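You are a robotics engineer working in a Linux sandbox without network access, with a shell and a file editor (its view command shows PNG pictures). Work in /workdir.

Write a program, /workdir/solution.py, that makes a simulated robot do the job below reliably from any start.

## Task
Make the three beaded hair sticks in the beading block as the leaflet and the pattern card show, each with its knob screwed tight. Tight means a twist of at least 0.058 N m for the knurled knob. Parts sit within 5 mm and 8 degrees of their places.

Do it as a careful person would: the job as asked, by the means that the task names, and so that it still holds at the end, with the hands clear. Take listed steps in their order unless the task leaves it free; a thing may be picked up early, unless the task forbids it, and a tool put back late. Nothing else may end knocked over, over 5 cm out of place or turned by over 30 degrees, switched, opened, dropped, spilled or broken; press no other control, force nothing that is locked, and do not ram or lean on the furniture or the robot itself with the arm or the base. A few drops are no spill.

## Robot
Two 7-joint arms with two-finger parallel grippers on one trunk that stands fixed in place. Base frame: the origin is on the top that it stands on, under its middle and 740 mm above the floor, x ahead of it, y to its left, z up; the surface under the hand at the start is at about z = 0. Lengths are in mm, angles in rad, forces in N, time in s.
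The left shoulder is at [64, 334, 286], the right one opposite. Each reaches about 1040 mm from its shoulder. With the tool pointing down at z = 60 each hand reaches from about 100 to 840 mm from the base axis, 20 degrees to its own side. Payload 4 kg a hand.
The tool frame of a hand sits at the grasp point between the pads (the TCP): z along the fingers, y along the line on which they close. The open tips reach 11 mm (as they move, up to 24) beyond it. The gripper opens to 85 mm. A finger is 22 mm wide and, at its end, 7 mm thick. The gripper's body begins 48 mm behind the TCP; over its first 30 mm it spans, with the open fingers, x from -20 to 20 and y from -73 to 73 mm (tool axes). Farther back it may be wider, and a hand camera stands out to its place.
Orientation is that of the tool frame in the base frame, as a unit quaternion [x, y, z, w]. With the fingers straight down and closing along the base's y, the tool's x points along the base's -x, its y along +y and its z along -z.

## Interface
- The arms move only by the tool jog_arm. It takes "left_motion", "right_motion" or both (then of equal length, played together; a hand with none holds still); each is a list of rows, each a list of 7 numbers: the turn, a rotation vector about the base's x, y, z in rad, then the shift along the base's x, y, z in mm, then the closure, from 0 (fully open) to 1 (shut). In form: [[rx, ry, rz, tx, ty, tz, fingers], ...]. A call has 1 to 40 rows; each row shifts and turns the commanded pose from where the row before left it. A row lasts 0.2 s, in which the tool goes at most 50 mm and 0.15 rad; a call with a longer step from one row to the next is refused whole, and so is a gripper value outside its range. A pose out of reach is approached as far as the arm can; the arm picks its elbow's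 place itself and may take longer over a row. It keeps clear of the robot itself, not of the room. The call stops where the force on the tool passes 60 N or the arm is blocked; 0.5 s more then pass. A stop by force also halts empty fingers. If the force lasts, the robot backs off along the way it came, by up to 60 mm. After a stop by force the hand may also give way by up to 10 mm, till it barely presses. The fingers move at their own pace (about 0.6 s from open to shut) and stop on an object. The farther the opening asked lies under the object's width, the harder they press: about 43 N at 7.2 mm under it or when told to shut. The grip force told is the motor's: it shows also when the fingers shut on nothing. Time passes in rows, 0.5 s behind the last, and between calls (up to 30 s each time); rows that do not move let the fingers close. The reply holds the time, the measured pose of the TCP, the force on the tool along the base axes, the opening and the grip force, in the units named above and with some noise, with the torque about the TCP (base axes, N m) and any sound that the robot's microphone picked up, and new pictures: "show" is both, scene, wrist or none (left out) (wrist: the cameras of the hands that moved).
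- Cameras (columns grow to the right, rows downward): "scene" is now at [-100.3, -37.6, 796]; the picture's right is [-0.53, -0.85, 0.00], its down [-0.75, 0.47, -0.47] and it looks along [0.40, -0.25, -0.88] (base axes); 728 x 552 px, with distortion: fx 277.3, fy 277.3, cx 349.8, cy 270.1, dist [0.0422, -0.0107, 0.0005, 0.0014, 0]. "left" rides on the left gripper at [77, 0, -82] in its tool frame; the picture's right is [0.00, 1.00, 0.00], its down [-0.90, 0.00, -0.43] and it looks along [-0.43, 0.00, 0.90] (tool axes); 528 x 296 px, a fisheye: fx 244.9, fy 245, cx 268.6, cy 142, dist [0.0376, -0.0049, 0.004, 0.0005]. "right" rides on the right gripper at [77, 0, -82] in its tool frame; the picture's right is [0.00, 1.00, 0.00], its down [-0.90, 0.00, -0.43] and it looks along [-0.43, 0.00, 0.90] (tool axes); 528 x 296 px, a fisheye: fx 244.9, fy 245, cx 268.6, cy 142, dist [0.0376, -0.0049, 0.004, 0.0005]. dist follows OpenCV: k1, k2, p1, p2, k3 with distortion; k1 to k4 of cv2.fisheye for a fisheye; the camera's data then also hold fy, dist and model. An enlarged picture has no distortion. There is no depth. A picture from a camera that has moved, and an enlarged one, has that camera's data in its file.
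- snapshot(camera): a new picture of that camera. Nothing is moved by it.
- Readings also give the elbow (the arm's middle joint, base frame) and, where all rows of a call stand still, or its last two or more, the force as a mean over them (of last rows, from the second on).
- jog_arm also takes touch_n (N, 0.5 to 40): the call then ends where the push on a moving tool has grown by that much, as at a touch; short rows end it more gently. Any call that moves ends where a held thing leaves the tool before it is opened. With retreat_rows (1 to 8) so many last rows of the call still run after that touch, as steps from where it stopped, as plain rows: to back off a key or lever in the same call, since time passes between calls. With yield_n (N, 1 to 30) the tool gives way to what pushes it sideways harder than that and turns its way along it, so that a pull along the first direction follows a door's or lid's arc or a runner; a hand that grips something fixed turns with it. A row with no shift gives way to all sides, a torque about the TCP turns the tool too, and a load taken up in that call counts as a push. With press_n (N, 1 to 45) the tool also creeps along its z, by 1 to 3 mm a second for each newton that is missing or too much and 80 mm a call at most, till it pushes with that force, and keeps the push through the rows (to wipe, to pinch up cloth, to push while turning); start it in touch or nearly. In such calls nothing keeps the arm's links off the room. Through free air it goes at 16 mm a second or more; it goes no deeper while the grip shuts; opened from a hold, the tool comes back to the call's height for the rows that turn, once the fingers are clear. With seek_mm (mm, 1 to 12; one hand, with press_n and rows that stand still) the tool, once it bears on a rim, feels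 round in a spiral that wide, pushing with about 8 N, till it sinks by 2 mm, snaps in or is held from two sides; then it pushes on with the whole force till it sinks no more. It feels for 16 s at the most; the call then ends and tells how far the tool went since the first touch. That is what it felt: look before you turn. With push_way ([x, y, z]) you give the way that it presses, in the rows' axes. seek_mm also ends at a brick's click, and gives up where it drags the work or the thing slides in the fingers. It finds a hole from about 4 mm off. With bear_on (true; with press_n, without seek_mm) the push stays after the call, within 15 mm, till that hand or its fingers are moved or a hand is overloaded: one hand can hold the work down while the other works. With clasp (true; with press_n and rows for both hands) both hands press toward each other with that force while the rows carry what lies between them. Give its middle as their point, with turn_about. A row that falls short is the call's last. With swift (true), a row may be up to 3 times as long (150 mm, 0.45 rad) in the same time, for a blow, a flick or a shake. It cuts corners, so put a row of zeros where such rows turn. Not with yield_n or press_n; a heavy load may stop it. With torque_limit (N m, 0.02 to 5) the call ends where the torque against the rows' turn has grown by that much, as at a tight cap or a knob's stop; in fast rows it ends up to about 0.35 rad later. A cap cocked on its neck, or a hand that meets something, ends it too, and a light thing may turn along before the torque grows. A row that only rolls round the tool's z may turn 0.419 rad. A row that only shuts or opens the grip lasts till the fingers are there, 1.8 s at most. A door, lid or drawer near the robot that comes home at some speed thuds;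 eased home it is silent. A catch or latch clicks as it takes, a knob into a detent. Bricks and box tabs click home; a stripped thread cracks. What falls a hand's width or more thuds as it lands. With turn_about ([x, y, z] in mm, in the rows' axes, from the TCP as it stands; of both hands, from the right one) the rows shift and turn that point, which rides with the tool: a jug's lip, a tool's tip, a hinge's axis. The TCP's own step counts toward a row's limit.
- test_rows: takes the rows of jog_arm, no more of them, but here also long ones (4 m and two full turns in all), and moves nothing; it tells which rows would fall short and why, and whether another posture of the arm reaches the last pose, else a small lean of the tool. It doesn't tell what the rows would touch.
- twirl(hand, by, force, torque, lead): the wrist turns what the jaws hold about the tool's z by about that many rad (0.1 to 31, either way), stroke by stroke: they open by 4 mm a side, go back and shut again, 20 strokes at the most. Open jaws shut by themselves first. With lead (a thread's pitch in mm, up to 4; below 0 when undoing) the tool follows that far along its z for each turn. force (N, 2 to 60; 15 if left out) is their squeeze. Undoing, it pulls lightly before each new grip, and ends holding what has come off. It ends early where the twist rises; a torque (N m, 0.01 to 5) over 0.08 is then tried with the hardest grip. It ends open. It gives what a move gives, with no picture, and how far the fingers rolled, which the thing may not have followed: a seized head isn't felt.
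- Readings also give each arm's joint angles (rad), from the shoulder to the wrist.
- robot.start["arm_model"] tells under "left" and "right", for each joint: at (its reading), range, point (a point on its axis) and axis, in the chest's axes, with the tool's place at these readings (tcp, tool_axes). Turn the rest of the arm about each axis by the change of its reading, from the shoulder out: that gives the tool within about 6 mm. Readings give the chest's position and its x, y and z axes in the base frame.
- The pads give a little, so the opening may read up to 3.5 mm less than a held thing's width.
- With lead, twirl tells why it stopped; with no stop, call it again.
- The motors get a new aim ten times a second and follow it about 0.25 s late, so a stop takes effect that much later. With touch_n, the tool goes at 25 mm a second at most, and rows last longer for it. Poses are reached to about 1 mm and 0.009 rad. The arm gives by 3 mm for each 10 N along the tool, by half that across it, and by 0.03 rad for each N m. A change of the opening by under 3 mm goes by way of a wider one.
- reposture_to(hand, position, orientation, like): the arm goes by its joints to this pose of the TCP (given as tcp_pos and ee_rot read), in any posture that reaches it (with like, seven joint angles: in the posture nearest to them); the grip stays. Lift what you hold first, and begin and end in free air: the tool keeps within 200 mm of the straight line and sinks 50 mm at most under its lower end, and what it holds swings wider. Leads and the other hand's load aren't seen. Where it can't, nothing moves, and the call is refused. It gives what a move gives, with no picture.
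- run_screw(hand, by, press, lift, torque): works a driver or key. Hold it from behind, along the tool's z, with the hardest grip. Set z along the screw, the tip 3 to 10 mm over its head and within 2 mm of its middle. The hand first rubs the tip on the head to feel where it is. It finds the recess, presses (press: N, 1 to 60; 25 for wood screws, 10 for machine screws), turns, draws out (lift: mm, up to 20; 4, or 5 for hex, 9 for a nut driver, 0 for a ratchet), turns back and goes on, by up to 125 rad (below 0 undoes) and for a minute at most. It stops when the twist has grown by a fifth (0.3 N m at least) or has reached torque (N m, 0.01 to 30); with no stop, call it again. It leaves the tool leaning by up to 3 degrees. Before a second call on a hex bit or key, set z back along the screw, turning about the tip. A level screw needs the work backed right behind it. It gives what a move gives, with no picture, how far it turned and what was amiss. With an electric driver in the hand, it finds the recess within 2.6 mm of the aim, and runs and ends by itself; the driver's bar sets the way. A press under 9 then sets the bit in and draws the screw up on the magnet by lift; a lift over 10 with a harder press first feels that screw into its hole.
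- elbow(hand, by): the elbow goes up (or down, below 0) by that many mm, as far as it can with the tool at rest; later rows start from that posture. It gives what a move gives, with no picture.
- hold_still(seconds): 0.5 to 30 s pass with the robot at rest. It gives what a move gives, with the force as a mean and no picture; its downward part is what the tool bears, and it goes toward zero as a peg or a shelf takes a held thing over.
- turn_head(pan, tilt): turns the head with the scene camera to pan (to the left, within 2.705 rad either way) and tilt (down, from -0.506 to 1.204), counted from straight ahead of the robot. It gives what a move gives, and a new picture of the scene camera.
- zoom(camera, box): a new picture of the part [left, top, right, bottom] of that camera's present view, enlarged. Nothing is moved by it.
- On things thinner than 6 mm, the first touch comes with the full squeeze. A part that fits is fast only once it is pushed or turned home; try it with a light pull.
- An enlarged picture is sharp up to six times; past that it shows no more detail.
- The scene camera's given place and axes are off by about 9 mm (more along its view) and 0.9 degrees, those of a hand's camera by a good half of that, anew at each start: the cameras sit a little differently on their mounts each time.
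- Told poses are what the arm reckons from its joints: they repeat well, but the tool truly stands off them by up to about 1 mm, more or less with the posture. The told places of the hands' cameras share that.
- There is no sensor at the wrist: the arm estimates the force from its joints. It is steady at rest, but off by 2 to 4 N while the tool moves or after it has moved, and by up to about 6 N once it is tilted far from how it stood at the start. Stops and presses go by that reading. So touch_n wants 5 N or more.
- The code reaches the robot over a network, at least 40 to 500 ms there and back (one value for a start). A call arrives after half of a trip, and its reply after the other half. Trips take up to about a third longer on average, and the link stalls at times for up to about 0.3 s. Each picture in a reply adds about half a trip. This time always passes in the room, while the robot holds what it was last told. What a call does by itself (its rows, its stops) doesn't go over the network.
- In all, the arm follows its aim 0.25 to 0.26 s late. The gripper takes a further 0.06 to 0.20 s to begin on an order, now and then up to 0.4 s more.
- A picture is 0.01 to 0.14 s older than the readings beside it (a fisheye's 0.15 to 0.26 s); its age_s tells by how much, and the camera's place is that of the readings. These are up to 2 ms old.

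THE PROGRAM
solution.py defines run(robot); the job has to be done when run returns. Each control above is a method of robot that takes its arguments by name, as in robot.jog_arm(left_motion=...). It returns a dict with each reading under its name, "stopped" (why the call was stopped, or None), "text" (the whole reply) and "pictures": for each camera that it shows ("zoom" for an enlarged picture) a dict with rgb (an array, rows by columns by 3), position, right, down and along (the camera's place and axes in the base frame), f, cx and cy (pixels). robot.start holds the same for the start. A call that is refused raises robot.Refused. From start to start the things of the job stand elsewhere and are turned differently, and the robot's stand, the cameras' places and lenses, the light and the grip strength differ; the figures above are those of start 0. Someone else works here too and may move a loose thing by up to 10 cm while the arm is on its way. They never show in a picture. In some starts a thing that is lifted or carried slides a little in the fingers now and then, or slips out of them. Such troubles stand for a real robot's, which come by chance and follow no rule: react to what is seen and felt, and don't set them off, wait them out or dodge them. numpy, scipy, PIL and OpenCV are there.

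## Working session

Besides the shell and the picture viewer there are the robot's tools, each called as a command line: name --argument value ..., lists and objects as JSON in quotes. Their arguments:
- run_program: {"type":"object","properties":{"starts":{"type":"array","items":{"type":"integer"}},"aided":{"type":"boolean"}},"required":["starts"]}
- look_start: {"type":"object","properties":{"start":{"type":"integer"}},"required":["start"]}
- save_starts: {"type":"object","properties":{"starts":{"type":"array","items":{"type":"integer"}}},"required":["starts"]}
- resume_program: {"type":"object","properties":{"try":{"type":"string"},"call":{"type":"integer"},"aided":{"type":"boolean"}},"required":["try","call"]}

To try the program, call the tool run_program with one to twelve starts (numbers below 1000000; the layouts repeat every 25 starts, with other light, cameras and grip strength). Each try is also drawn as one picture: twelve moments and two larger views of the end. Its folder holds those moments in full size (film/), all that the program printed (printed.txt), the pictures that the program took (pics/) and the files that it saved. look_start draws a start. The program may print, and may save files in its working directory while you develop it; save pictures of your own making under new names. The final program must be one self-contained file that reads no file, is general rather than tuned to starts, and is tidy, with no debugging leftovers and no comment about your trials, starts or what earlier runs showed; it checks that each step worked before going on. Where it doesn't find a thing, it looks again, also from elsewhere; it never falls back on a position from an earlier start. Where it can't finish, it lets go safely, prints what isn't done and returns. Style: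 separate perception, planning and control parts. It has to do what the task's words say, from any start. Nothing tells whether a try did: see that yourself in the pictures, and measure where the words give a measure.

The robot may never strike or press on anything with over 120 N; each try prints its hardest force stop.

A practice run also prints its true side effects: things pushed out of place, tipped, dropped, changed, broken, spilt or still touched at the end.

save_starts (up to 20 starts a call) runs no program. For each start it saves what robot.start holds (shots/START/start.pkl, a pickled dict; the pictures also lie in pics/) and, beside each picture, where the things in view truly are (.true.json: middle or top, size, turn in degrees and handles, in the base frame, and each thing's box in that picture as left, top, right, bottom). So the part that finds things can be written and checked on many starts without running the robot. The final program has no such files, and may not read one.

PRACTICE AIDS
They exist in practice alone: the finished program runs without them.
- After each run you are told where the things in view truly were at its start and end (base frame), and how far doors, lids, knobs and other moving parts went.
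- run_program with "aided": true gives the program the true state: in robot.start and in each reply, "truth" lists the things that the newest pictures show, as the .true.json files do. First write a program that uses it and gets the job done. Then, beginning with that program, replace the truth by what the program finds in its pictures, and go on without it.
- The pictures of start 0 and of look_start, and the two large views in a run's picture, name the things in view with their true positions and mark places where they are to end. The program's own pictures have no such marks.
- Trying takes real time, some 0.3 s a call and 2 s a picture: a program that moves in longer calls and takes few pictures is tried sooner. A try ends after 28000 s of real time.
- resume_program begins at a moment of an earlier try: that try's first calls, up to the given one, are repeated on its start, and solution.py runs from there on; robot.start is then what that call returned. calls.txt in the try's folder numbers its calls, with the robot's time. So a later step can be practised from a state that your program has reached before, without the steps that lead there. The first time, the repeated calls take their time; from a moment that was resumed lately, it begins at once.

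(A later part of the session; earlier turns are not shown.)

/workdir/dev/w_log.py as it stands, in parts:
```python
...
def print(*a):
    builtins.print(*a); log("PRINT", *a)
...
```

```bash
cd /workdir; cat dev/src/42_build.py; sed -n 140,160p dev/src/10_view.py; cat dev/w_log.py dev/mkres.py dev/lib.py dev/pp.py
```

```text
class Threading:
    """The right hand's work on a stick: it brings a bead or a knob down the pin."""
    NUDGES = [(0, 0), (0, 0), (1.1, 0), (-1.1, 0), (0, 0), (0, 1.1), (0, -1.1)]

    def __init__(self, station, survey, supply):
        self.station, self.survey, self.supply = station, survey, supply
        self.picker, self.hand = supply.picker, station.right

    def come_over(self, stack, stage):
        shape, station = self.picker.shape, self.station
        plans = threading_plans(station.planner(self.hand, stack), station.bench, stack, shape,
                                self.picker.held, shape.width + 8)
        return station.reach(self.hand, plans, stage, stack)

    def sight(self, stack, facing, rises):
        """Bring the held part's pose up to date, and give the pin's tip if it shows, both from one picture."""
        hand, picker, shape = self.hand, self.picker, self.picker.shape
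        for rise in rises:
            hand.glide(over_pin(shape, picker.held, facing, stack.tip - 4 * heading(facing), rise))
            view = hand.close_up([stack.tip, carry(hand.pose, picker.held[:3, 3])], 12)
            fit = measure_held(shape, picker.held, hand.pose, view)
            if fit.quality > 0.3:
                picker.held = fit.pose
            if abs(picker.held[2, 2]) < math.cos(0.3):
                raise Trouble(f"the {picker.colour} part sits askew in the fingers")
            if (tip := measure_tip(view, stack.hole, stack.bare)) is not None:
                return tip
        return None

    def sunk(self, stack, tool):
        """How far the held part's underside is below the pin's tip at a pose of the tool."""
        return stack.tip[2] + self.picker.shape.height / 2 - carry(tool, self.picker.held[:3, 3])[2]

    def note_rest(self, stack, tool):
        """Where the held part has rested on the pin's tip shows how high it really sits in the fingers."""
        self.picker.held = moved(self.picker.held, self.sunk(stack, tool) * tool[2, :3])

    def put_on(self, stack, plan, enough):
        """Get the held part onto the pin: `enough` mm lower than where it would rest on the tip.

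        A tip that is gone after a touch has come up with the part, which was thus on it after all.
        """
        hand, picker, shape = self.hand, self.picker, self.picker.shape
        facing, depth, touch = azimuth(plan.way[1][:3, 0]), self.sunk(stack, plan.way[2]), None
        try:
            for nudge in self.NUDGES:
                tip = self.sight(stack, facing, [CLEARANCE, CLEARANCE + 10] if touch is None else [CLEARANCE])
                if tip is None and touch is None:
                    raise Trouble("the pin's tip is not to be seen")
                if tip is None:
                    hand.feel_to(touch, 2.2, 6)
                    return
                tip = tip + carry(frame((0, 0, 0), heading(facing)), (*nudge, 0))
                hand.line_up(over_pin(shape, picker.held, facing, tip, 5))
                bottom = moved(hand.aim, -(depth + 5) * UP)
                hand.feel_to(bottom, 1.0 if shape is KNOB else 2.2, 6)
                if (sunk := self.sunk(stack, hand.pose)) > enough:
                    if shape is not KNOB and depth - sunk > 8:
                        hand.feel_to(bottom, 2.2, 8)
                    return
                if sunk < 0 or touch is None:
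                    self.note_rest(stack, hand.pose)
                touch = hand.aim
                hand.glide(moved(touch, 12 * UP))
            raise Trouble(f"the {picker.colour} part does not go onto the pin")
        except Trouble:
            self.station.shun(plan)
            self.rise(plan)
            raise

    def rise(self, plan):
        """Straight up from the stick; fingers that have lost their part must not take the pin along."""
        if self.hand.has_lost_load():
            self.hand.open_to(plan.opening)
        self.hand.glide(moved(self.hand.aim, (plan.way[0][2, 3] - self.hand.aim[2, 3]) * UP), step=25)

    def add_bead(self, stack):
        colour, seat = stack.wanted[stack.beads], stack.seat
        self.supply.fetch(colour)
        plan = self.come_over(stack, 0)
        try:
            self.put_on(stack, plan, enough=6)
        except Trouble:
            if not self.has_fallen_on(stack):
                raise
        self.hand.open_to(plan.opening)
        stack.beads += 1
        self.rise(plan)
        if not self.is_on_pin(stack, seat) and self.is_left_over(colour):
            stack.beads -= 1
            raise Trouble(f"the {colour} bead is not on its stick")

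    def is_on_pin(self, stack, seat):
        """Whether the part that was taken last is to be seen on a stick, resting at that height."""
        shape = self.picker.shape
        view = self.hand.close_up(at_height(stack.hole, seat + shape.height / 2), 20)
        return is_shown(locate(shape, upright_poses(shape, stack.hole, seat), [view], 8), self.picker.colour, view)

    def has_fallen_on(self, stack):
        """Whether the part has slipped out of the fingers and come to its place all the same."""
        return self.hand.load is None and self.is_on_pin(stack, stack.seat)

    def is_left_over(self, colour):
        """Whether the table holds more beads of a colour than it did without this one."""
        def count():
            return sum(part.colour == colour and part.is_sure for part in self.station.bench.parts)

        before = count()
        self.survey.search_parts()
        return count() > before


class Screwing:
    """Both hands' work: the left holds the stick, which would spin in its hole, and the right turns the knob."""
    ROLL, ROWS, STROKES = 0.41, 12, 8
    STROKE_END = -ROLL * ROWS / 2
    TWIST = 1.3 * TIGHT
    # The twist in N m that the stick withstands for each newton of the grip, and of a push against its hole.
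    GRIP_HOLD, HOLE_HOLD = 0.003, 0.002
    WIDE, LOOSE, LIGHT = KNOB.width + 22, KNOB.width + 5, KNOB.width - 2.4
    # Where the knob waits for the left hand: low, and far from the table's edge.
    WAITING = [(270, -30, 90, facing) for facing in range(-90, 91, 30)]

    def __init__(self, station, survey, threading):
        self.station, self.survey, self.threading = station, survey, threading
        self.picker, self.turner, self.holder = threading.picker, station.right, station.left

    def add_knob(self, stack):
        station = self.station
        if not stack.capped and (self.turner.load is None or self.picker.shape is not KNOB):
            self.threading.supply.fetch("brass")
        if not station.go_to(self.turner, *self.WAITING, opening=self.turner.opening):
            self.survey.rest(self.turner)
        behind = azimuth(station.bench.block[:3, 1]) + deg(15)
        hold = station.reach(self.holder, holding_plans(station.planner(self.holder, stack), stack, behind), 1, stack)
        try:
            if self.holder.feel_to(hold.way[2], 5, 10) > 5:
                station.shun(hold)
                raise Trouble("something is in the way of the left hand")
            self.screw_on(stack, hold)
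        finally:
            self.holder.ease()
            self.holder.open_to(hold.opening)
            self.holder.glide(hold.way[1], step=25)
            self.turner.has_lost_load()
            self.survey.rest(self.turner)
            self.holder.glide(hold.way[0], step=25)

    def screw_on(self, stack, hold):
        plan = self.threading.come_over(stack, 0)
        try:
            if stack.capped:
                self.hold(hold)
            else:
                self.start(stack, plan, hold)
            self.brace(1.25 * self.TWIST - self.GRIP_HOLD * self.holder.squeeze)
            self.run_down(stack)
            self.tighten(stack)
            knob, views = self.find_knob(stack)
            gap = measure_gap(stack.hole, knob, KIT[stack.wanted[-1]], views)
        finally:
            if stack.capped:
                self.turner.open_to(plan.opening)
            self.threading.rise(plan)
            stack.capped = stack.capped or self.threading.has_fallen_on(stack)
        stack.tight = gap < THREAD_RUN / 2
        if not stack.tight:
            raise Trouble("the knob is not down on its beads")

    def hold(self, plan):
        if not self.holder.grip(7, 7):
            self.station.shun(plan)
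            raise Trouble("the left hand has no hold of the stick")

    def brace(self, missing):
        """Where the grip holds too little twist, let the friction in the hole make up what is missing."""
        if missing > 0:
            self.turner.open_to(self.WIDE)
            self.holder.bear(min(missing / self.HOLE_HOLD, 20))

    def start(self, stack, plan, hold):
        """Put the knob on while the stick can still give way; then right the stick, hold it and turn once."""
        hand = self.turner
        self.threading.put_on(stack, plan, enough=1.8)
        rested, stack.capped = hand.pose, True
        hand.glide(moved(hand.aim, at_height(stack.hole - carry(hand.pose, self.picker.held[:3, 3]), 0)), step=1.5)
        self.hold(hold)
        axis = frame(carry(hand.aim, self.picker.held[:3, 3]))
        hand.glide(*(moved(axis, -self.lead(turn) * UP, -turn * UP) @ inverse(axis) @ hand.aim
                     for turn in np.arange(0.13, max(hand.joints[6] - self.STROKE_END, 1), 0.13)))
        if not self.resists_pull():
            stack.capped = False
            self.threading.note_rest(stack, rested)
            raise Trouble("the knob has not caught its thread")

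    def resists_pull(self):
        hand, start = self.turner, self.turner.aim
        if hand.feel_to(moved(start, 10 * UP), 1, 7) < 4:
            return False
        hand.glide(start)
        return True

    @staticmethod
    def lead(turn):
        return turn / (2 * math.pi) * THREAD_PITCH

    def find_knob(self, stack):
        """The knob's middle, and the views of it from two sides; the wrist is left at a stroke's end."""
        hand, views = self.turner, []
        hand.open_to(self.WIDE)
        for angle in (self.STROKE_END + 1.6, self.STROKE_END):
            turn = angle - hand.joints[6]
            count = math.ceil(abs(turn) / self.ROLL + 1e-6)
            hand.jog([[*(-turn / count * hand.aim[:3, 2]), 0, 0, 0, hand.closure]] * count)
            views.append(hand.close_up(stack.tip, 18))
        if (knob := measure_knob(stack.hole, stack.seat, views)) is None:
            stack.capped = False
            raise Trouble("the knob is not on its stick")
        return knob, views

    def centre_on_knob(self, stack):
        """Bring the open fingers round the knob, with their tips above the beads."""
        hand = self.turner
        place = at_height(self.find_knob(stack)[0], stack.seat + finger_reach(KNOB.width) + 4.5)
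        hand.line_up(tool_pose(place, azimuth(hand.aim[:3, 0])))

    def run_down(self, stack):
        """Spin the knob down its thread with a grip so light that it slips once the knob is seated."""
        hand = self.turner
        self.centre_on_knob(stack)
        loose, light, lead = hand.closure_for(self.LOOSE), hand.closure_for(self.LIGHT), self.lead(self.ROLL)
        stroke = ([[0, 0, self.ROLL, 0, 0, lead, loose]] * self.ROWS + [[0, 0, 0, 0, 0, 0, light]]
                  + [[0, 0, -self.ROLL, 0, 0, -lead, light]] * self.ROWS + [[0, 0, 0, 0, 0, 0, loose]])
        for _ in range(self.STROKES):
            if stopped := hand.jog(stroke):
                raise Trouble(f"the right hand was stopped: {stopped}")

    def withstands(self, by):
        """Turn the knob on with a firm grip, and tell whether it held out against the whole twist."""
        return "twist" in (self.turner.twirl(by=by, force=60, torque=self.TWIST, lead=THREAD_PITCH) or "")

    def tighten(self, stack):
        """Turn until the twist is reached, and try it once more.  If the stick turns along, brace it harder."""
        for missing in (0, 0, 0.016, 0.012):
            if missing:
                self.brace(missing)
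                self.centre_on_knob(stack)
            if self.withstands(3.5) and self.withstands(1):
                return
        raise Trouble("the knob does not get tight")
    pull = (across @ np.asarray(eyes)[..., None]).sum(-3)
    return np.linalg.solve(across.sum(-3) + 1e-9 * np.eye(3), pull)[..., 0]


# ---- Fitting a known shape to the edges in pictures ----------------------------------

def edge_match(shape, pose, view, edges, shifts=np.zeros((1, 2))):
    """For each shift in the picture: the edge length that is found, and the length looked for."""
    middles, spans, weights = shape.edges(pose, view.eye)
    start, end = view.project([middles - spans / 2, middles + spans / 2])
    x, y = (end - start).T
    length = np.hypot(x, y) + 1e-9
    weights = weights * length / view.scale(pose[:3, 3])
    way = np.column_stack([x * x - y * y, 2 * x * y]) * (weights / length ** 2)[:, None]
    pixels = ((start + end) / 2 + shifts[:, None]).astype(np.float32)
    inside = np.all((pixels[0] >= 0) & (pixels[0] < view.size), axis=1)
    found = cv2.remap(edges, pixels, None, cv2.INTER_LINEAR)
    return np.einsum("sij,ij->s", found, way), weights[inside].sum()


@dataclass


# ---------------- DEV WRAPPER ----------------
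import pickle, traceback, sys, builtins, time
np.set_printoptions(precision=1, suppress=True, linewidth=200)
_LOG = []
def log(*a):
    with open("log.txt", "a") as f:
        builtins.print(*a, file=f)
def print(*a):
    builtins.print(*a); log("PRINT", *a)
def _uv(P):
    P = np.array(P, float); return np.round([(P[0] - P[1]) * .5 ** .5, (P[0] + P[1]) * .5 ** .5, P[2]], 1)
class Proxy:
    def __init__(self, robot):
        self._r, self.start, self.Refused, self.n, self.cpu, self.truth, self.t = robot, robot.start, robot.Refused, 0, time.process_time(), None, 0
    def __getattr__(self, name):
        f = getattr(self._r, name)
        def call(**k):
            think = time.process_time() - self.cpu
            fr = sys._getframe(1); chain = []
            while fr and len(chain) < 9:
                if fr.f_code.co_name not in ("call", "<genexpr>", "<listcomp>", "<module>", "jog", "_picture", "enlarge", "_enter", "swing", "can_go", "guarded", "_run_code", "_run_module_as_main"): chain.append(fr.f_code.co_name)
                fr = fr.f_back
            chain = "<".join(chain[:chain.index("persist")] if "persist" in chain else chain)
            side = k.get("hand") or k.get("camera") or ("left" if "left_motion" in k else "right")
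            brief = {a: (len(b) if a.endswith("motion") else b) for a, b in k.items() if a not in ("position", "orientation", "like", "hand", "camera")}
            try:
                r = f(**k)
            except self.Refused as e:
                log("   REFUSED", name, side, chain, _uv(k["position"]) if "position" in k else "", np.round(k.get("like", []), 2).tolist(), e); self.cpu = time.process_time(); raise
            self.n += 1; self.t = r.get("t", self.t)
            if r.get("truth"): self.truth = r["truth"]
            s = f"{self.n:4d} t={self.t:6.1f} cpu={think:4.1f} {name[:5]} {side[0]} {list(brief.values())}"
            if f"{side}_tcp_pos" in r and name != "test_rows":
                s += f" {_uv(r[side + '_tcp_pos'])} o={r[side + '_opening']} g={r[side + '_grasp_force']:.0f} F={np.array(r[side + '_ft_force'])}"
                if name == "reposture_to": s += f" q={np.round(r[side + '_joint angles'], 2).tolist()} dq={np.abs(np.array(r[side + '_joint angles']) - k['like']).max():.2f}"
            if name == "test_rows" and "short" in r["text"]: s += " " + r["text"][:200]
            if r.get("stopped"): s += " STOP " + r["stopped"][:60]
            for line in r["text"].split("\n"):
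                if "sound" in line.lower() or "rolled" in line: s += " | " + line[:100]
            log(s, chain); self.cpu = time.process_time()
            return r
        return call
def state_of(job):
    st = job.station; b = st.bench
    def part(p): return (p.colour, p.place.tolist(), p.votes)
    return dict(block=b.block.tolist(), stacks=[(s.hole.tolist(), s.wanted, bool(s.standing), s.beads, bool(s.capped), bool(s.tight)) for s in b.stacks],
                boards=[(x.pose.tolist(), int(x.width)) for x in b.boards],
                mat=b.mat and b.mat.pose.tolist(),
                parts=[part(p) for p in b.parts], sticks=[(s.pose.tolist(), s.seen_from.tolist()) for s in b.sticks],
                cradle=[(c.pose.tolist(), c.half.tolist(), c.pad) for c in b.cradle],
                seats=[st.left.seat.tolist(), st.right.seat.tolist()], joints=[st.left.joints.tolist(), st.right.joints.tolist()],
                openings=[st.left.opening, st.right.opening], call=st.robot.n)
def bench_of(d):
    A = np.array
    return Bench(A(d["block"]), [Stack(A(s[0]), tuple(s[1]), *s[2:]) for s in d["stacks"]], [Board(A(x[0]), x[1]) for x in d["boards"]],
                 Mat(A(d["mat"])) if d["mat"] and len(d["mat"]) == 4 else None, [Part(c, A(p), v) for c, p, v in d["parts"]],
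                 [Stick(A(p), A(e)) for p, e in d["sticks"]], [Box(A(p), h, pad) for p, h, pad in d["cradle"]])
def save_state(job):
    import json
    if job.station.bench is not None:
        with open("states.jsonl", "a") as f: f.write(json.dumps(state_of(job)) + "\n")
def traced(name, show):
    f = globals()[name]
    def g(*a, **k):
        r = f(*a, **k)
        try: log("      *", name, show(r, *a, **k))
        except Exception as e: log("      *", name, "??", e)
        return r
    globals()[name] = g
def _true(P, name=""):
    T = [t for t in (JOB.station.robot.truth or []) if name in t["name"]]
    if not T: return ""
    t = min(T, key=lambda t: norm(np.array(t["centre"]) - P))
    return f"TRUE {t['name']} {_uv(t['centre'])} tilt {t.get('tilt')} yaw {t.get('yaw')}"
def _fit(f): return f"q={f.quality:.2f} at={_uv(f.place)} axis={np.round(f.pose[:3, 2], 2).tolist()}"
def _held(f): return f"q={f.quality:.2f} at={f.place} axis={np.round(f.pose[:3, 2], 3).tolist()}"
traced("measure_part", lambda r, p, *a: (p.colour, _uv(p.place), r and (r[0], _fit(r[1])), _true(p.place)))
traced("measure_held", lambda r, s, e, *a: (e[:3, 3], _held(r), _uv(carry(a[0], r.place)), _true(carry(a[0], r.place))))
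traced("measure_held_stick", lambda r, e, *a: (e[:3, 3], np.round(e[:3, 2], 3).tolist(), _held(r), _uv(carry(a[0] @ r.pose, (0, 0, -22))), _true(carry(a[0], r.place), "stick")))
traced("measure_tip", lambda r, v, h, b: None if r is None else (_uv(r), _uv(r - h), _true(h, "stick")))
traced("measure_stick", lambda r, s, *a: (_uv(s.pose[:3, 3]), None if r is None else (_uv(r[:3, 3]), np.round(r[:3, 2], 3).tolist()), _true(s.pose[:3, 3], "stick")))
traced("is_shown", lambda r, f, c, v: (r, c, round(float(sweep(f.shape, f.pose, v, 1).quality), 2), colour_at(v, f.place, 6), _uv(f.place), _true(f.place)))
traced("calibrate", lambda r, v, h, d: (len(v), None if r is None else [_uv(x).tolist() for x in carry(r, HOLES)], v and v[0].seat[:3, 3]))
_persist = persist
def persist(station, step, tries):
    log("==== STEP", getattr(step, "func", step).__name__, [_uv(a.hole) for a in getattr(step, "args", [])], "t", station.robot.t)
    r = _persist(station, step, tries)
    save_state(JOB)
    STEPS.append(1)
    if len(STEPS) == STOP_AFTER: raise Trouble("dev stop")
    return r
STEPS, STOP_AFTER = [], 0
_Job = Job
def Job(robot):
    global JOB
    JOB = _Job(robot); return JOB
_run = run
def guarded(f, robot):
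    try: f(Proxy(robot))
    except Exception:
        log(traceback.format_exc()); builtins.print(traceback.format_exc()[-700:])
def run(robot): guarded(_run, robot)
traced("measure_gap", lambda r, h, k, *a: (round(r, 1), _uv(k), _true(k)))
import json,sys
run,index,code=sys.argv[1],int(sys.argv[2]),sys.argv[3]
d=[json.loads(l) for l in open(f'/workdir/runs/{run}/states.jsonl')][index]
print('state at call',d['call'],file=sys.stderr)
print('\nSTATE='+repr(d)); print(open('/workdir/dev/start0.py').read())
print('''
def exp(robot):
    start=dict(START0); start.update({k:v for k,v in robot.start.items() if k!="pictures"})
    start["pictures"]={s:robot.snapshot(camera=s)["pictures"][s] for s in("left","right")}
    robot.start=start
    job=Job(robot); st=job.station; st.bench=b=bench_of(STATE); L,R=st.left,st.right
    L.seat[:],R.seat[:]=np.array(STATE["seats"]); L.closure=L.closure_for(L.opening); R.closure=R.closure_for(R.opening)
    try:
'''+''.join('        '+l+'\n' for l in code.split('\n'))+'''    except Trouble as e: print("giving up",e)
    job.clear_away(); job.report()
def run(robot): guarded(exp, robot)
''')
import glob, json, pickle, os, time, sys
src=''.join(open(f).read() for f in sorted(glob.glob('/workdir/dev/'+os.environ.get('SRC','src')+'/*.py')))
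exec(compile(src,'sol','exec'))
np.set_printoptions(precision=2,suppress=True,linewidth=200)
K2=.5**.5
def W(u,v,z): return np.array([(u+v)*K2,(v-u)*K2,z])
def uv(P):
    P=np.array(P,float); return np.stack([(P[...,0]-P[...,1])*K2,(P[...,0]+P[...,1])*K2,P[...,2]],-1)
def pic(f):
    f=f[:-4] if f.endswith('.png') else f
    d=json.load(open(f+'.json')); d['rgb']=cv2.imread(f+'.png')[...,::-1].copy(); return d
def view(f,seat=None):
    v=View(pic(f),np.eye(4) if seat is None else seat); v.name=f.split('/')[-1]; return v
SEAT0=moved(np.eye(4),(-1.7,-2.33,3.49),np.array([-.26,-.46,-.32])/100)
def img(v): return np.clip(v.rgb[...,::-1]*255,0,255).astype(np.uint8).copy()
def draw(im,v,fit,col=(0,0,255),s=1):
    m,sp,w=fit.shape.edges(fit.pose,v.eye)
    for a,b in zip(v.project(m-sp/2),v.project(m+sp/2)):
        cv2.line(im,tuple((((a+.5)*s-.5)*16).astype(int)),tuple((((b+.5)*s-.5)*16).astype(int)),col,1,cv2.LINE_AA,4)
    return im
def crop(im,v,P,mm=16,out=300):
    c=v.project(P); h=mm*v.scale(np.array(P,float)); k=out/(2*h)
    return cv2.warpAffine(im,np.array([[k,0,out/2-k*c[0]],[0,k,out/2-k*c[1]]]),(out,out),flags=cv2.INTER_CUBIC)
def show(v,fits,P=None,mm=16,out=300,text=''):
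    P=fits[0].place if P is None else P
    o=crop(img(v),v,P,mm,out); c=v.project(P); k=out/(2*mm*v.scale(np.array(P,float)))
    for fit,col in zip(fits,[(0,0,255),(255,0,0),(0,200,0)]):
        m,sp,w=fit.shape.edges(fit.pose,v.eye)
        for a,b in zip(v.project(m-sp/3),v.project(m+sp/3)):
            cv2.line(o,tuple((((a-c)*k+out/2)*16).astype(int)),tuple((((b-c)*k+out/2)*16).astype(int)),col,1,cv2.LINE_AA,4)
    cv2.putText(o,text,(3,13),0,.42,(0,0,0),3); cv2.putText(o,text,(3,13),0,.42,(255,255,255),1)
    return o
def sheet(ims,cols=6,f='/workdir/dev/m.png'):
    H=max(i.shape[0] for i in ims); Wd=max(i.shape[1] for i in ims)
    ims=[np.pad(i,((0,H-i.shape[0]),(0,Wd-i.shape[1]),(0,0))) for i in ims]; ims+=[ims[0]*0]*(-len(ims)%cols)
    cv2.imwrite(f,np.vstack([np.hstack(ims[k:k+cols]) for k in range(0,len(ims),cols)]))
def to8(rgb): return np.clip(rgb[...,::-1]*255,0,255).astype(np.uint8).copy()
def truths(s):
    out={}
    for f in glob.glob(f'/workdir/shots/{s}/pics/*.true.json'):
        for t in json.load(open(f))['things']: out[tuple(t['centre'])]=t
    return list(out.values())
def data(s):
    F=sorted(glob.glob(f'/workdir/runs/019_start{s}/pics/*.png')); c=pickle.load(open(f'/workdir/dev/cal{s}.pkl','rb')); seat=c['seat']
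    return [view(f,seat['s' if i in(2,3) else 'l' if i==0 or i>=26 else 'r']) for i,f in enumerate(F)],c['hr']
_w=open('/workdir/dev/w_log.py').read(); exec(_w[_w.index('def bench_of'):_w.index('def save_state')])
def states(run): return [json.loads(l) for l in open(f'/workdir/runs/{run}/states.jsonl')]
def survey_views(run):
    seats={'left':np.eye(4),'right':np.eye(4)}; out=[]; side='right'
    for f in sorted(glob.glob(f'/workdir/runs/{run}/pics/*.png'))[3:]:
        k=f[:-4].split('_')[-1]; side=side if k=='zoom' else k
        out.append(view(f,seats[side])); out[-1].side=side
    R=[v for v in out if v.side=='right']; L=[v for v in out if v.side=='left']
    wide=[v for v in R[:15] if v.fisheye]; b=calibrate(wide+R[15:20],find_block(wide[-1],W(430,-40,0),170),20)
    if L: calibrate(L[:5],b,.7)
    return dict(board=R[:3],table=R[3:15],calr=R[15:20],stick=L[:1],call=L[1:5],seats=seats,block=b)
exec(open('/workdir/dev/start0.py').read())
SURVEYS={**{s:f'021_start{s}' for s in range(4)},**{s:f'022_start{s}' for s in range(4,12)}}

def pics_by_call(run):
    """call number -> picture file, from the order of the pictures"""
    F=sorted(glob.glob(f'/workdir/runs/{run}/pics/*.png'),key=lambda f:int(f.split('/')[-1].split('_')[0]))[3:]
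    C=[int(l.split()[0]) for l in open(f'/workdir/runs/{run}/calls.txt') if l.split()[0].isdigit() and l.split()[-1] in('snapshot','zoom','turn_head')]
    assert len(F)==len(C),(len(F),len(C))
    return dict(zip(C,F))
"""pp.py RUN CALL... : sheet of the pictures taken at these calls"""
exec(open('/workdir/dev/lib.py').read())
import re
def shots(run):
    F=sorted(glob.glob(f'/workdir/runs/{run}/pics/*.png'),key=lambda f:int(f.split('/')[-1].split('_')[0]))[3:]; k=0; out={}
    for line in open(f'/workdir/runs/{run}/log.txt'):
        m=re.match(r'\s*(\d+) t=\s*([\d.]+) cpu=\s*[\d.]+ (\w+) (\w) (.*)',line)
        if m and m.group(3) in('snaps','zoom'): out[int(m.group(1))]=(F[k],m.group(4),m.group(5)); k+=1
    return out
def vw(run,S,n): return view(S[n][0],np.array(states(run)[-1]['seats'][S[n][1]=='r']))
if __name__=='__main__':
    run=sys.argv[1]; S=shots(run); ims=[]
    for a in sys.argv[2:]:
        lo,hi=(map(int,a.split('-')) if '-' in a else (int(a),int(a)))
        for n in S:
            if lo<=n<=hi:
                im=cv2.imread(S[n][0]); im=cv2.resize(im,None,fx=260/im.shape[0],fy=260/im.shape[0])[:,:260] if im.shape[0]==im.shape[1] else cv2.resize(im,(260,146))
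                cv2.putText(im,str(n),(3,13),0,.45,(0,0,255),1); ims.append(im)
    sheet(ims,min(5,len(ims)))
```

```bash
cd /workdir; sed -n 385,600p runs/035_start29/log.txt | grep -E "measure_part|PRINT|STEP|pick_up|put_down<" | grep -v "test_\|hold_" | cut -c1-230
```

```text
      * measure_part ('blue', array([451.8,  38.5,   7.2]), ('blue', 'q=0.78 at=[450.7  37.4   7. ] axis=[0.0, 0.0, 1.0]'), 'TRUE cube bead [452.5  38.2   7. ] tilt 0 yaw 161.0')
      * measure_part ('blue', array([450.7,  37.4,   7. ]), ('blue', 'q=0.52 at=[452.1  36.4   7. ] axis=[-0.4, 0.92, 0.0]'), 'TRUE cube bead [452.5  38.2   7. ] tilt 0 yaw 161.0')
 325 t= 583.5 cpu= 0.0 jog_a r [12, 8] [442.9  41.   27.4] o=26.0 g=0 F=[-0.5  0.4  2.7] feel_to<pick_up<take<go_for<fetch<add_bead
 326 t= 585.0 cpu= 0.0 jog_a r [1] [442.9  40.7  27.2] o=14.0 g=26 F=[-0.6  1.2  2.1] grip<pick_up<take<go_for<fetch<add_bead
 327 t= 587.0 cpu= 0.0 jog_a r [6] [351.5  76.  166.7] o=14.0 g=26 F=[-1.2  0.3 -1.5] glide<pick_up<take<go_for<fetch<add_bead
 328 t= 592.2 cpu= 1.3 repos r [] [528.5 137.5 254.4] o=14.0 g=26 F=[ 1.9 -0.1 -3. ] q=[-0.28, 0.41, -0.26, 1.58, -0.21, 1.3, 1.34] dq=0.04 reach<put_down<go_for<fetch<add_bead
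 329 t= 594.8 cpu= 0.0 repos r [] [784.   64.6 137.8] o=14.0 g=25 F=[-1.3 -1.3 -0.1] q=[-0.78, 0.83, -0.29, 1.37, -0.44, 1.04, 1.87] dq=0.02 reach<put_down<go_for<fetch<add_bead
 331 t= 596.7 cpu= 0.0 jog_a r [3] [784.   65.   42.1] o=14.0 g=26 F=[-0.9 -0.7 -1. ] glide<reach<put_down<go_for<fetch<add_bead
 332 t= 599.2 cpu= 0.0 jog_a r [8, 6] [784.3  65.   27.1] o=14.0 g=26 F=[0.  0.8 0.7] feel_to<put_down<go_for<fetch<add_bead
 333 t= 600.4 cpu= 0.0 jog_a r [1] [784.3  65.   27.3] o=26.5 g=0 F=[0.6 0.  1.2] open_to<put_down<go_for<fetch<add_bead
 334 t= 602.2 cpu= 0.0 jog_a r [5] [784.1  65.7 137.6] o=26.5 g=0 F=[ 0.2  0.1 -2.1] glide<put_down<go_for<fetch<add_bead
      * measure_part ('blue', array([780.3,  79.6,  10.5]), ('blue', 'q=0.81 at=[781.8  77.1   7. ] axis=[0.5, 0.87, 0.0]'), 'TRUE cube bead [779.9  78.5   7. ] tilt 90 yaw 150.0')
      * measure_part ('blue', array([781.8,  77.1,   7. ]), ('blue', 'q=0.71 at=[781.2  76.8   7. ] axis=[0.5, 0.87, 0.0]'), 'TRUE cube bead [779.9  78.5   7. ] tilt 90 yaw 150.0')
 347 t= 619.2 cpu= 0.0 jog_a r [11, 8] [780.9  80.1  25.9] o=25.5 g=0 F=[ 1.5 -0.4  1.4] feel_to<pick_up<take<go_for<fetch<add_bead
 348 t= 620.9 cpu= 0.0 jog_a r [1] [780.9  80.2  26.2] o=14.0 g=26 F=[ 0.1 -0.4  0.4] grip<pick_up<take<go_for<fetch<add_bead
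 349 t= 623.7 cpu= 0.0 jog_a r [6] [780.7  80.7 195.4] o=14.0 g=26 F=[ 0.5 -0.4 -0.8] glide<pick_up<take<go_for<fetch<add_bead
 350 t= 630.1 cpu= 0.5 repos r [] [751.7  57.6 129.7] o=14.0 g=26 F=[-0.6  0.4 -2. ] q=[-0.8, 1.33, -0.24, 0.76, -0.66, 1.88, 2.28] dq=0.04 reach<put_down<go_for<fetch<add_bead
 352 t= 631.9 cpu= 0.0 jog_a r [3] [751.7  58.6  35.7] o=14.0 g=26 F=[-1.1 -1.1  0.2] glide<reach<put_down<go_for<fetch<add_bead
 353 t= 634.1 cpu= 0.0 jog_a r [8, 6] [753.   58.2  27.2] o=14.0 g=26 F=[-0.7 -2.5  0.9] STOP stopped in row 7 (right hand): the force on the tool changed feel_to<put_down<go_for<fetch<add_bead
 354 t= 636.4 cpu= 0.0 jog_a r [7, 8] [753.1  58.5  26.1] o=14.0 g=26 F=[-2.1  0.9  3.2] STOP stopped in row 7 (right hand): the force on the tool changed feel_to<put_down<go_for<fetch<add_bead
 355 t= 637.6 cpu= 0.0 jog_a r [1] [752.7  57.9  26.3] o=26.5 g=0 F=[-2.   1.5  2.2] open_to<put_down<go_for<fetch<add_bead
 356 t= 639.4 cpu= 0.0 jog_a r [5] [751.5  58.1 128.9] o=26.5 g=0 F=[-1.9  0.6 -0.6] glide<put_down<go_for<fetch<add_bead
      * measure_part ('blue', array([741. ,  69.6,  16.1]), None, 'TRUE cube bead [758.7  53.    7. ] tilt 90 yaw -180.0')
PRINT trying again: the blue part is not where it was
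      * measure_part ('blue', array([760.6,  51.8,   7. ]), ('blue', 'q=0.84 at=[760.2  51.8   7. ] axis=[-0.0, 1.0, 0.0]'), 'TRUE cube bead [758.7  53.    7. ] tilt 90 yaw -180.0')
      * measure_part ('blue', array([760.2,  51.8,   7. ]), ('blue', 'q=0.86 at=[760.3  51.8   7. ] axis=[0.0, 1.0, 0.0]'), 'TRUE cube bead [758.7  53.    7. ] tilt 90 yaw -180.0')
 377 t= 663.8 cpu= 0.0 jog_a r [11, 8] [757.3  54.3  26.3] o=26.0 g=0 F=[-0.5  0.1  0.2] feel_to<pick_up<take<go_for<fetch<add_bead
 378 t= 665.2 cpu= 0.0 jog_a r [1] [757.3  54.3  26.3] o=14.0 g=26 F=[-0.7 -0.2  0.7] grip<pick_up<take<go_for<fetch<add_bead
 379 t= 667.2 cpu= 0.0 jog_a r [6] [757.6  54.  197.2] o=14.0 g=26 F=[-0.2 -0.5 -0.3] glide<pick_up<take<go_for<fetch<add_bead
 380 t= 671.3 cpu= 0.4 repos r [] [721.6  48.2 130. ] o=14.0 g=27 F=[-1.4  0.7 -1.5] q=[-0.82, 1.25, -0.23, 0.96, -0.65, 1.8, 2.37] dq=0.02 reach<put_down<go_for<fetch<add_bead
 382 t= 673.2 cpu= 0.0 jog_a r [3] [721.8  48.1  35.2] o=14.0 g=26 F=[-2.4 -0.1 -2.3] glide<reach<put_down<go_for<fetch<add_bead
 383 t= 675.6 cpu= 0.0 jog_a r [8, 6] [722.1  48.1  26.9] o=14.0 g=26 F=[-1.1 -0.3  0.4] STOP stopped in row 8 (right hand): the force on the tool changed feel_to<put_down<go_for<fetch<add_bead
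 384 t= 677.8 cpu= 0.0 jog_a r [6, 8] [722.7  48.6  26.1] o=14.0 g=26 F=[-1.4  0.   1.3] STOP stopped in row 6 (right hand): the force on the tool changed feel_to<put_down<go_for<fetch<add_bead
 385 t= 679.2 cpu= 0.0 jog_a r [1] [722.4  47.8  27. ] o=26.5 g=0 F=[-2.6 -0.7  3. ] open_to<put_down<go_for<fetch<add_bead
 386 t= 681.1 cpu= 0.0 jog_a r [5] [721.8  47.7 129.8] o=26.5 g=0 F=[-1.3  0.  -0.4] glide<put_down<go_for<fetch<add_bead
      * measure_part ('blue', array([710.7,  59.5,  16.3]), None, 'TRUE cube bead [719.8  49.5   7. ] tilt 90 yaw -179.0')
PRINT trying again: the blue part is not where it was
      * measure_part ('blue', array([721.8,  46.9,   7. ]), ('blue', 'q=0.82 at=[721.7  47.7   7. ] axis=[0.01, 1.0, 0.0]'), 'TRUE cube bead [719.8  49.5   7. ] tilt 90 yaw -179.0')
      * measure_part ('blue', array([721.7,  47.7,   7. ]), ('blue', 'q=0.85 at=[721.8  47.6   7. ] axis=[-0.0, 1.0, 0.0]'), 'TRUE cube bead [719.8  49.5   7. ] tilt 90 yaw -179.0')
 407 t= 706.0 cpu= 0.0 jog_a r [11, 8] [719.5  50.6  26.2] o=26.5 g=0 F=[-0.9  0.1  0.4] feel_to<pick_up<take<go_for<fetch<add_bead
 408 t= 707.2 cpu= 0.0 jog_a r [1] [719.6  50.6  26.5] o=14.0 g=26 F=[-0.3  0.3  1. ] grip<pick_up<take<go_for<fetch<add_bead
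 409 t= 709.2 cpu= 0.0 jog_a r [6] [719.2  50.  196.8] o=14.0 g=25 F=[-0.1  1.6 -0.9] glide<pick_up<take<go_for<fetch<add_bead
 410 t= 713.6 cpu= 0.4 repos r [] [772.  58. 130.] o=14.0 g=26 F=[-1.8  0.2 -0.7] q=[-0.82, 1.42, -0.43, 0.58, -0.53, 1.92, 2.17] dq=0.02 reach<put_down<go_for<fetch<add_bead
 412 t= 715.4 cpu= 0.0 jog_a r [3] [772.2  58.1  35.9] o=14.0 g=26 F=[-0.6  0.1  0.3] glide<reach<put_down<go_for<fetch<add_bead
 413 t= 717.6 cpu= 0.0 jog_a r [8, 6] [772.8  57.9  27.1] o=14.0 g=26 F=[-2.1 -1.4 -0.7] STOP stopped in row 7 (right hand): the force on the tool changed feel_to<put_down<go_for<fetch<add_bead
 414 t= 719.5 cpu= 0.0 jog_a r [6, 8] [772.7  57.8  26.9] o=14.0 g=26 F=[-2.4 -0.7  1.9] STOP stopped in row 5 (right hand): the force on the tool changed feel_to<put_down<go_for<fetch<add_bead
 415 t= 721.0 cpu= 0.0 jog_a r [1] [773.   57.6  27.3] o=26.5 g=0 F=[-2.1  0.1  1.8] open_to<put_down<go_for<fetch<add_bead
 416 t= 722.9 cpu= 0.0 jog_a r [5] [772.4  57.9 129.6] o=26.5 g=0 F=[-0.9  0.1 -1.4] glide<put_down<go_for<fetch<add_bead
      * measure_part ('blue', array([761.2,  69.5,  16.7]), None, 'TRUE cube bead [778.5  53.    7. ] tilt 90 yaw -180.0')
PRINT trying again: the blue part is not where it was
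      * measure_part ('blue', array([780.1,  51. ,   7. ]), ('blue', 'q=0.83 at=[779.7  51.6   7. ] axis=[0.0, 1.0, 0.0]'), 'TRUE cube bead [778.5  53.    7. ] tilt 90 yaw -180.0')
      * measure_part ('blue', array([779.7,  51.6,   7. ]), ('blue', 'q=0.86 at=[779.7  51.6   7. ] axis=[0.0, 1.0, 0.0]'), 'TRUE cube bead [778.5  53.    7. ] tilt 90 yaw -180.0')
 437 t= 747.3 cpu= 0.0 jog_a r [11, 8] [777.4  54.7  25.7] o=26.5 g=0 F=[-0.1  0.5 -0.5] feel_to<pick_up<take<go_for<fetch<add_bead
 438 t= 748.5 cpu= 0.0 jog_a r [1] [777.5  54.7  26. ] o=14.0 g=26 F=[-0.1 -0.3 -0.4] grip<pick_up<take<go_for<fetch<add_bead
 439 t= 750.6 cpu= 0.0 jog_a r [6] [776.9  54.2 197. ] o=14.0 g=26 F=[ 0.6  1.1 -0.5] glide<pick_up<take<go_for<fetch<add_bead
 440 t= 754.5 cpu= 0.3 repos r [] [751.9  58.  130.1] o=14.0 g=26 F=[-1.2  1.  -1.2] q=[-0.8, 1.33, -0.24, 0.75, -0.67, 1.88, 2.28] dq=0.03 reach<put_down<go_for<fetch<add_bead
 442 t= 756.2 cpu= 0.0 jog_a r [3] [751.5  58.1  34.9] o=14.0 g=26 F=[-1.4 -1.5  0.2] glide<reach<put_down<go_for<fetch<add_bead
 443 t= 758.5 cpu= 0.0 jog_a r [8, 6] [752.4  58.8  26.8] o=14.0 g=26 F=[-1.8  0.1 -1.7] STOP stopped in row 7 (right hand): the force on the tool changed feel_to<put_down<go_for<fetch<add_bead
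 444 t= 760.4 cpu= 0.0 jog_a r [6, 8] [751.9  58.5  27. ] o=14.0 g=26 F=[-1.7  0.3 -0.1] STOP stopped in row 5 (right hand): the force on the tool changed feel_to<put_down<go_for<fetch<add_bead
 445 t= 761.8 cpu= 0.0 jog_a r [1] [752.2  58.1  27.6] o=26.5 g=0 F=[-1.6 -1.1 -0.1] open_to<put_down<go_for<fetch<add_bead
 446 t= 763.7 cpu= 0.0 jog_a r [5] [751.7  58.1 129.9] o=26.5 g=0 F=[-0.7  0.2 -1.5] glide<put_down<go_for<fetch<add_bead
      * measure_part ('blue', array([740.7,  69.7,  17.2]), None, 'TRUE cube bead [751.7  58.7   7. ] tilt 90 yaw 179.0')
PRINT trying again: the blue part is not where it was
      * measure_part ('blue', array([754.1,  56.6,   7. ]), ('blue', 'q=0.81 at=[753.8  56.9   7. ] axis=[-1.0, 0.08, 0.0]'), 'TRUE cube bead [751.7  58.7   7. ] tilt 90 yaw 179.0')
      * measure_part ('blue', array([753.8,  56.9,   7. ]), ('blue', 'q=0.51 at=[750.5  56.4   7. ] axis=[-0.01, 1.0, 0.0]'), 'TRUE cube bead [751.7  58.7   7. ] tilt 90 yaw 179.0')
 469 t= 799.8 cpu= 0.0 jog_a r [11, 8] [752.4  53.8  25.8] o=26.0 g=0 F=[ 0.   0.4 -0.4] feel_to<pick_up<take<go_for<fetch<add_bead
 470 t= 801.1 cpu= 0.0 jog_a r [1] [752.5  53.9  26.1] o=14.0 g=26 F=[ 0.2 -0.4 -0.5] grip<pick_up<take<go_for<fetch<add_bead
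 471 t= 803.1 cpu= 0.0 jog_a r [6] [752.2  54.4 196.5] o=14.0 g=26 F=[ 0.5  0.4 -1.9] glide<pick_up<take<go_for<fetch<add_bead
 472 t= 809.2 cpu= 0.5 repos r [] [804.8  14.8  95.6] o=14.0 g=26 F=[-1.3 -0.4  0.4] q=[-0.48, 0.65, 0.02, 2.14, 0.41, -0.41, -0.47] dq=0.01 reach<put_down<go_for<fetch<add_bead
 473 t= 812.6 cpu= 0.0 repos r [] [778.6  48.  129.8] o=14.0 g=25 F=[-3.1 -0.9 -0.1] q=[-0.68, 0.88, -0.01, 2.34, 0.66, -1.25, 0.05] dq=0.01 reach<put_down<go_for<fetch<add_bead
 475 t= 814.4 cpu= 0.0 jog_a r [3] [778.7  47.7  34.7] o=14.0 g=26 F=[-2.5  0.   2.6] glide<reach<put_down<go_for<fetch<add_bead
 476 t= 816.7 cpu= 0.0 jog_a r [8, 6] [778.9  48.   26.9] o=14.0 g=26 F=[-2.2  0.   4.3] STOP stopped in row 7 (right hand): the force on the tool changed feel_to<put_down<go_for<fetch<add_bead
 477 t= 819.0 cpu= 0.0 jog_a r [6, 8] [778.7  47.7  26. ] o=14.0 g=26 F=[-3.6  1.3  4.8] STOP stopped in row 6 (right hand): the force on the tool changed feel_to<put_down<go_for<fetch<add_bead
 478 t= 820.7 cpu= 0.0 jog_a r [1] [778.5  47.5  25.7] o=26.5 g=0 F=[-3.2 -1.7  1.5] open_to<put_down<go_for<fetch<add_bead
 479 t= 822.6 cpu= 0.0 jog_a r [5] [778.2  48.2 129.1] o=26.5 g=0 F=[-2.3 -0.4  0.9] glide<put_down<go_for<fetch<add_bead
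      * measure_part ('blue', array([790.2,  59.1,  15.5]), ('blue', 'q=0.81 at=[786.9  53.5   7. ] axis=[0.0, 0.0, 1.0]'), 'TRUE cube bead [788.4  54.4   7. ] tilt 0 yaw -133.0')
      * measure_part ('blue', array([786.9,  53.5,   7. ]), ('blue', 'q=0.70 at=[787.3  53.    7. ] axis=[0.0, 0.0, 1.0]'), 'TRUE cube bead [788.4  54.4   7. ] tilt 0 yaw -133.0')
 493 t= 846.4 cpu= 0.0 jog_a r [11, 8] [787.3  53.3  26. ] o=26.5 g=0 F=[1.1 0.2 0.3] feel_to<pick_up<take<go_for<fetch<add_bead
```

```bash
cd /workdir; python dev/pp.py 035_start29 315-490; python -c "
import cv2; print(cv2.imread('dev/m.png').shape)"
```

```text
(1560, 1300, 3)
```

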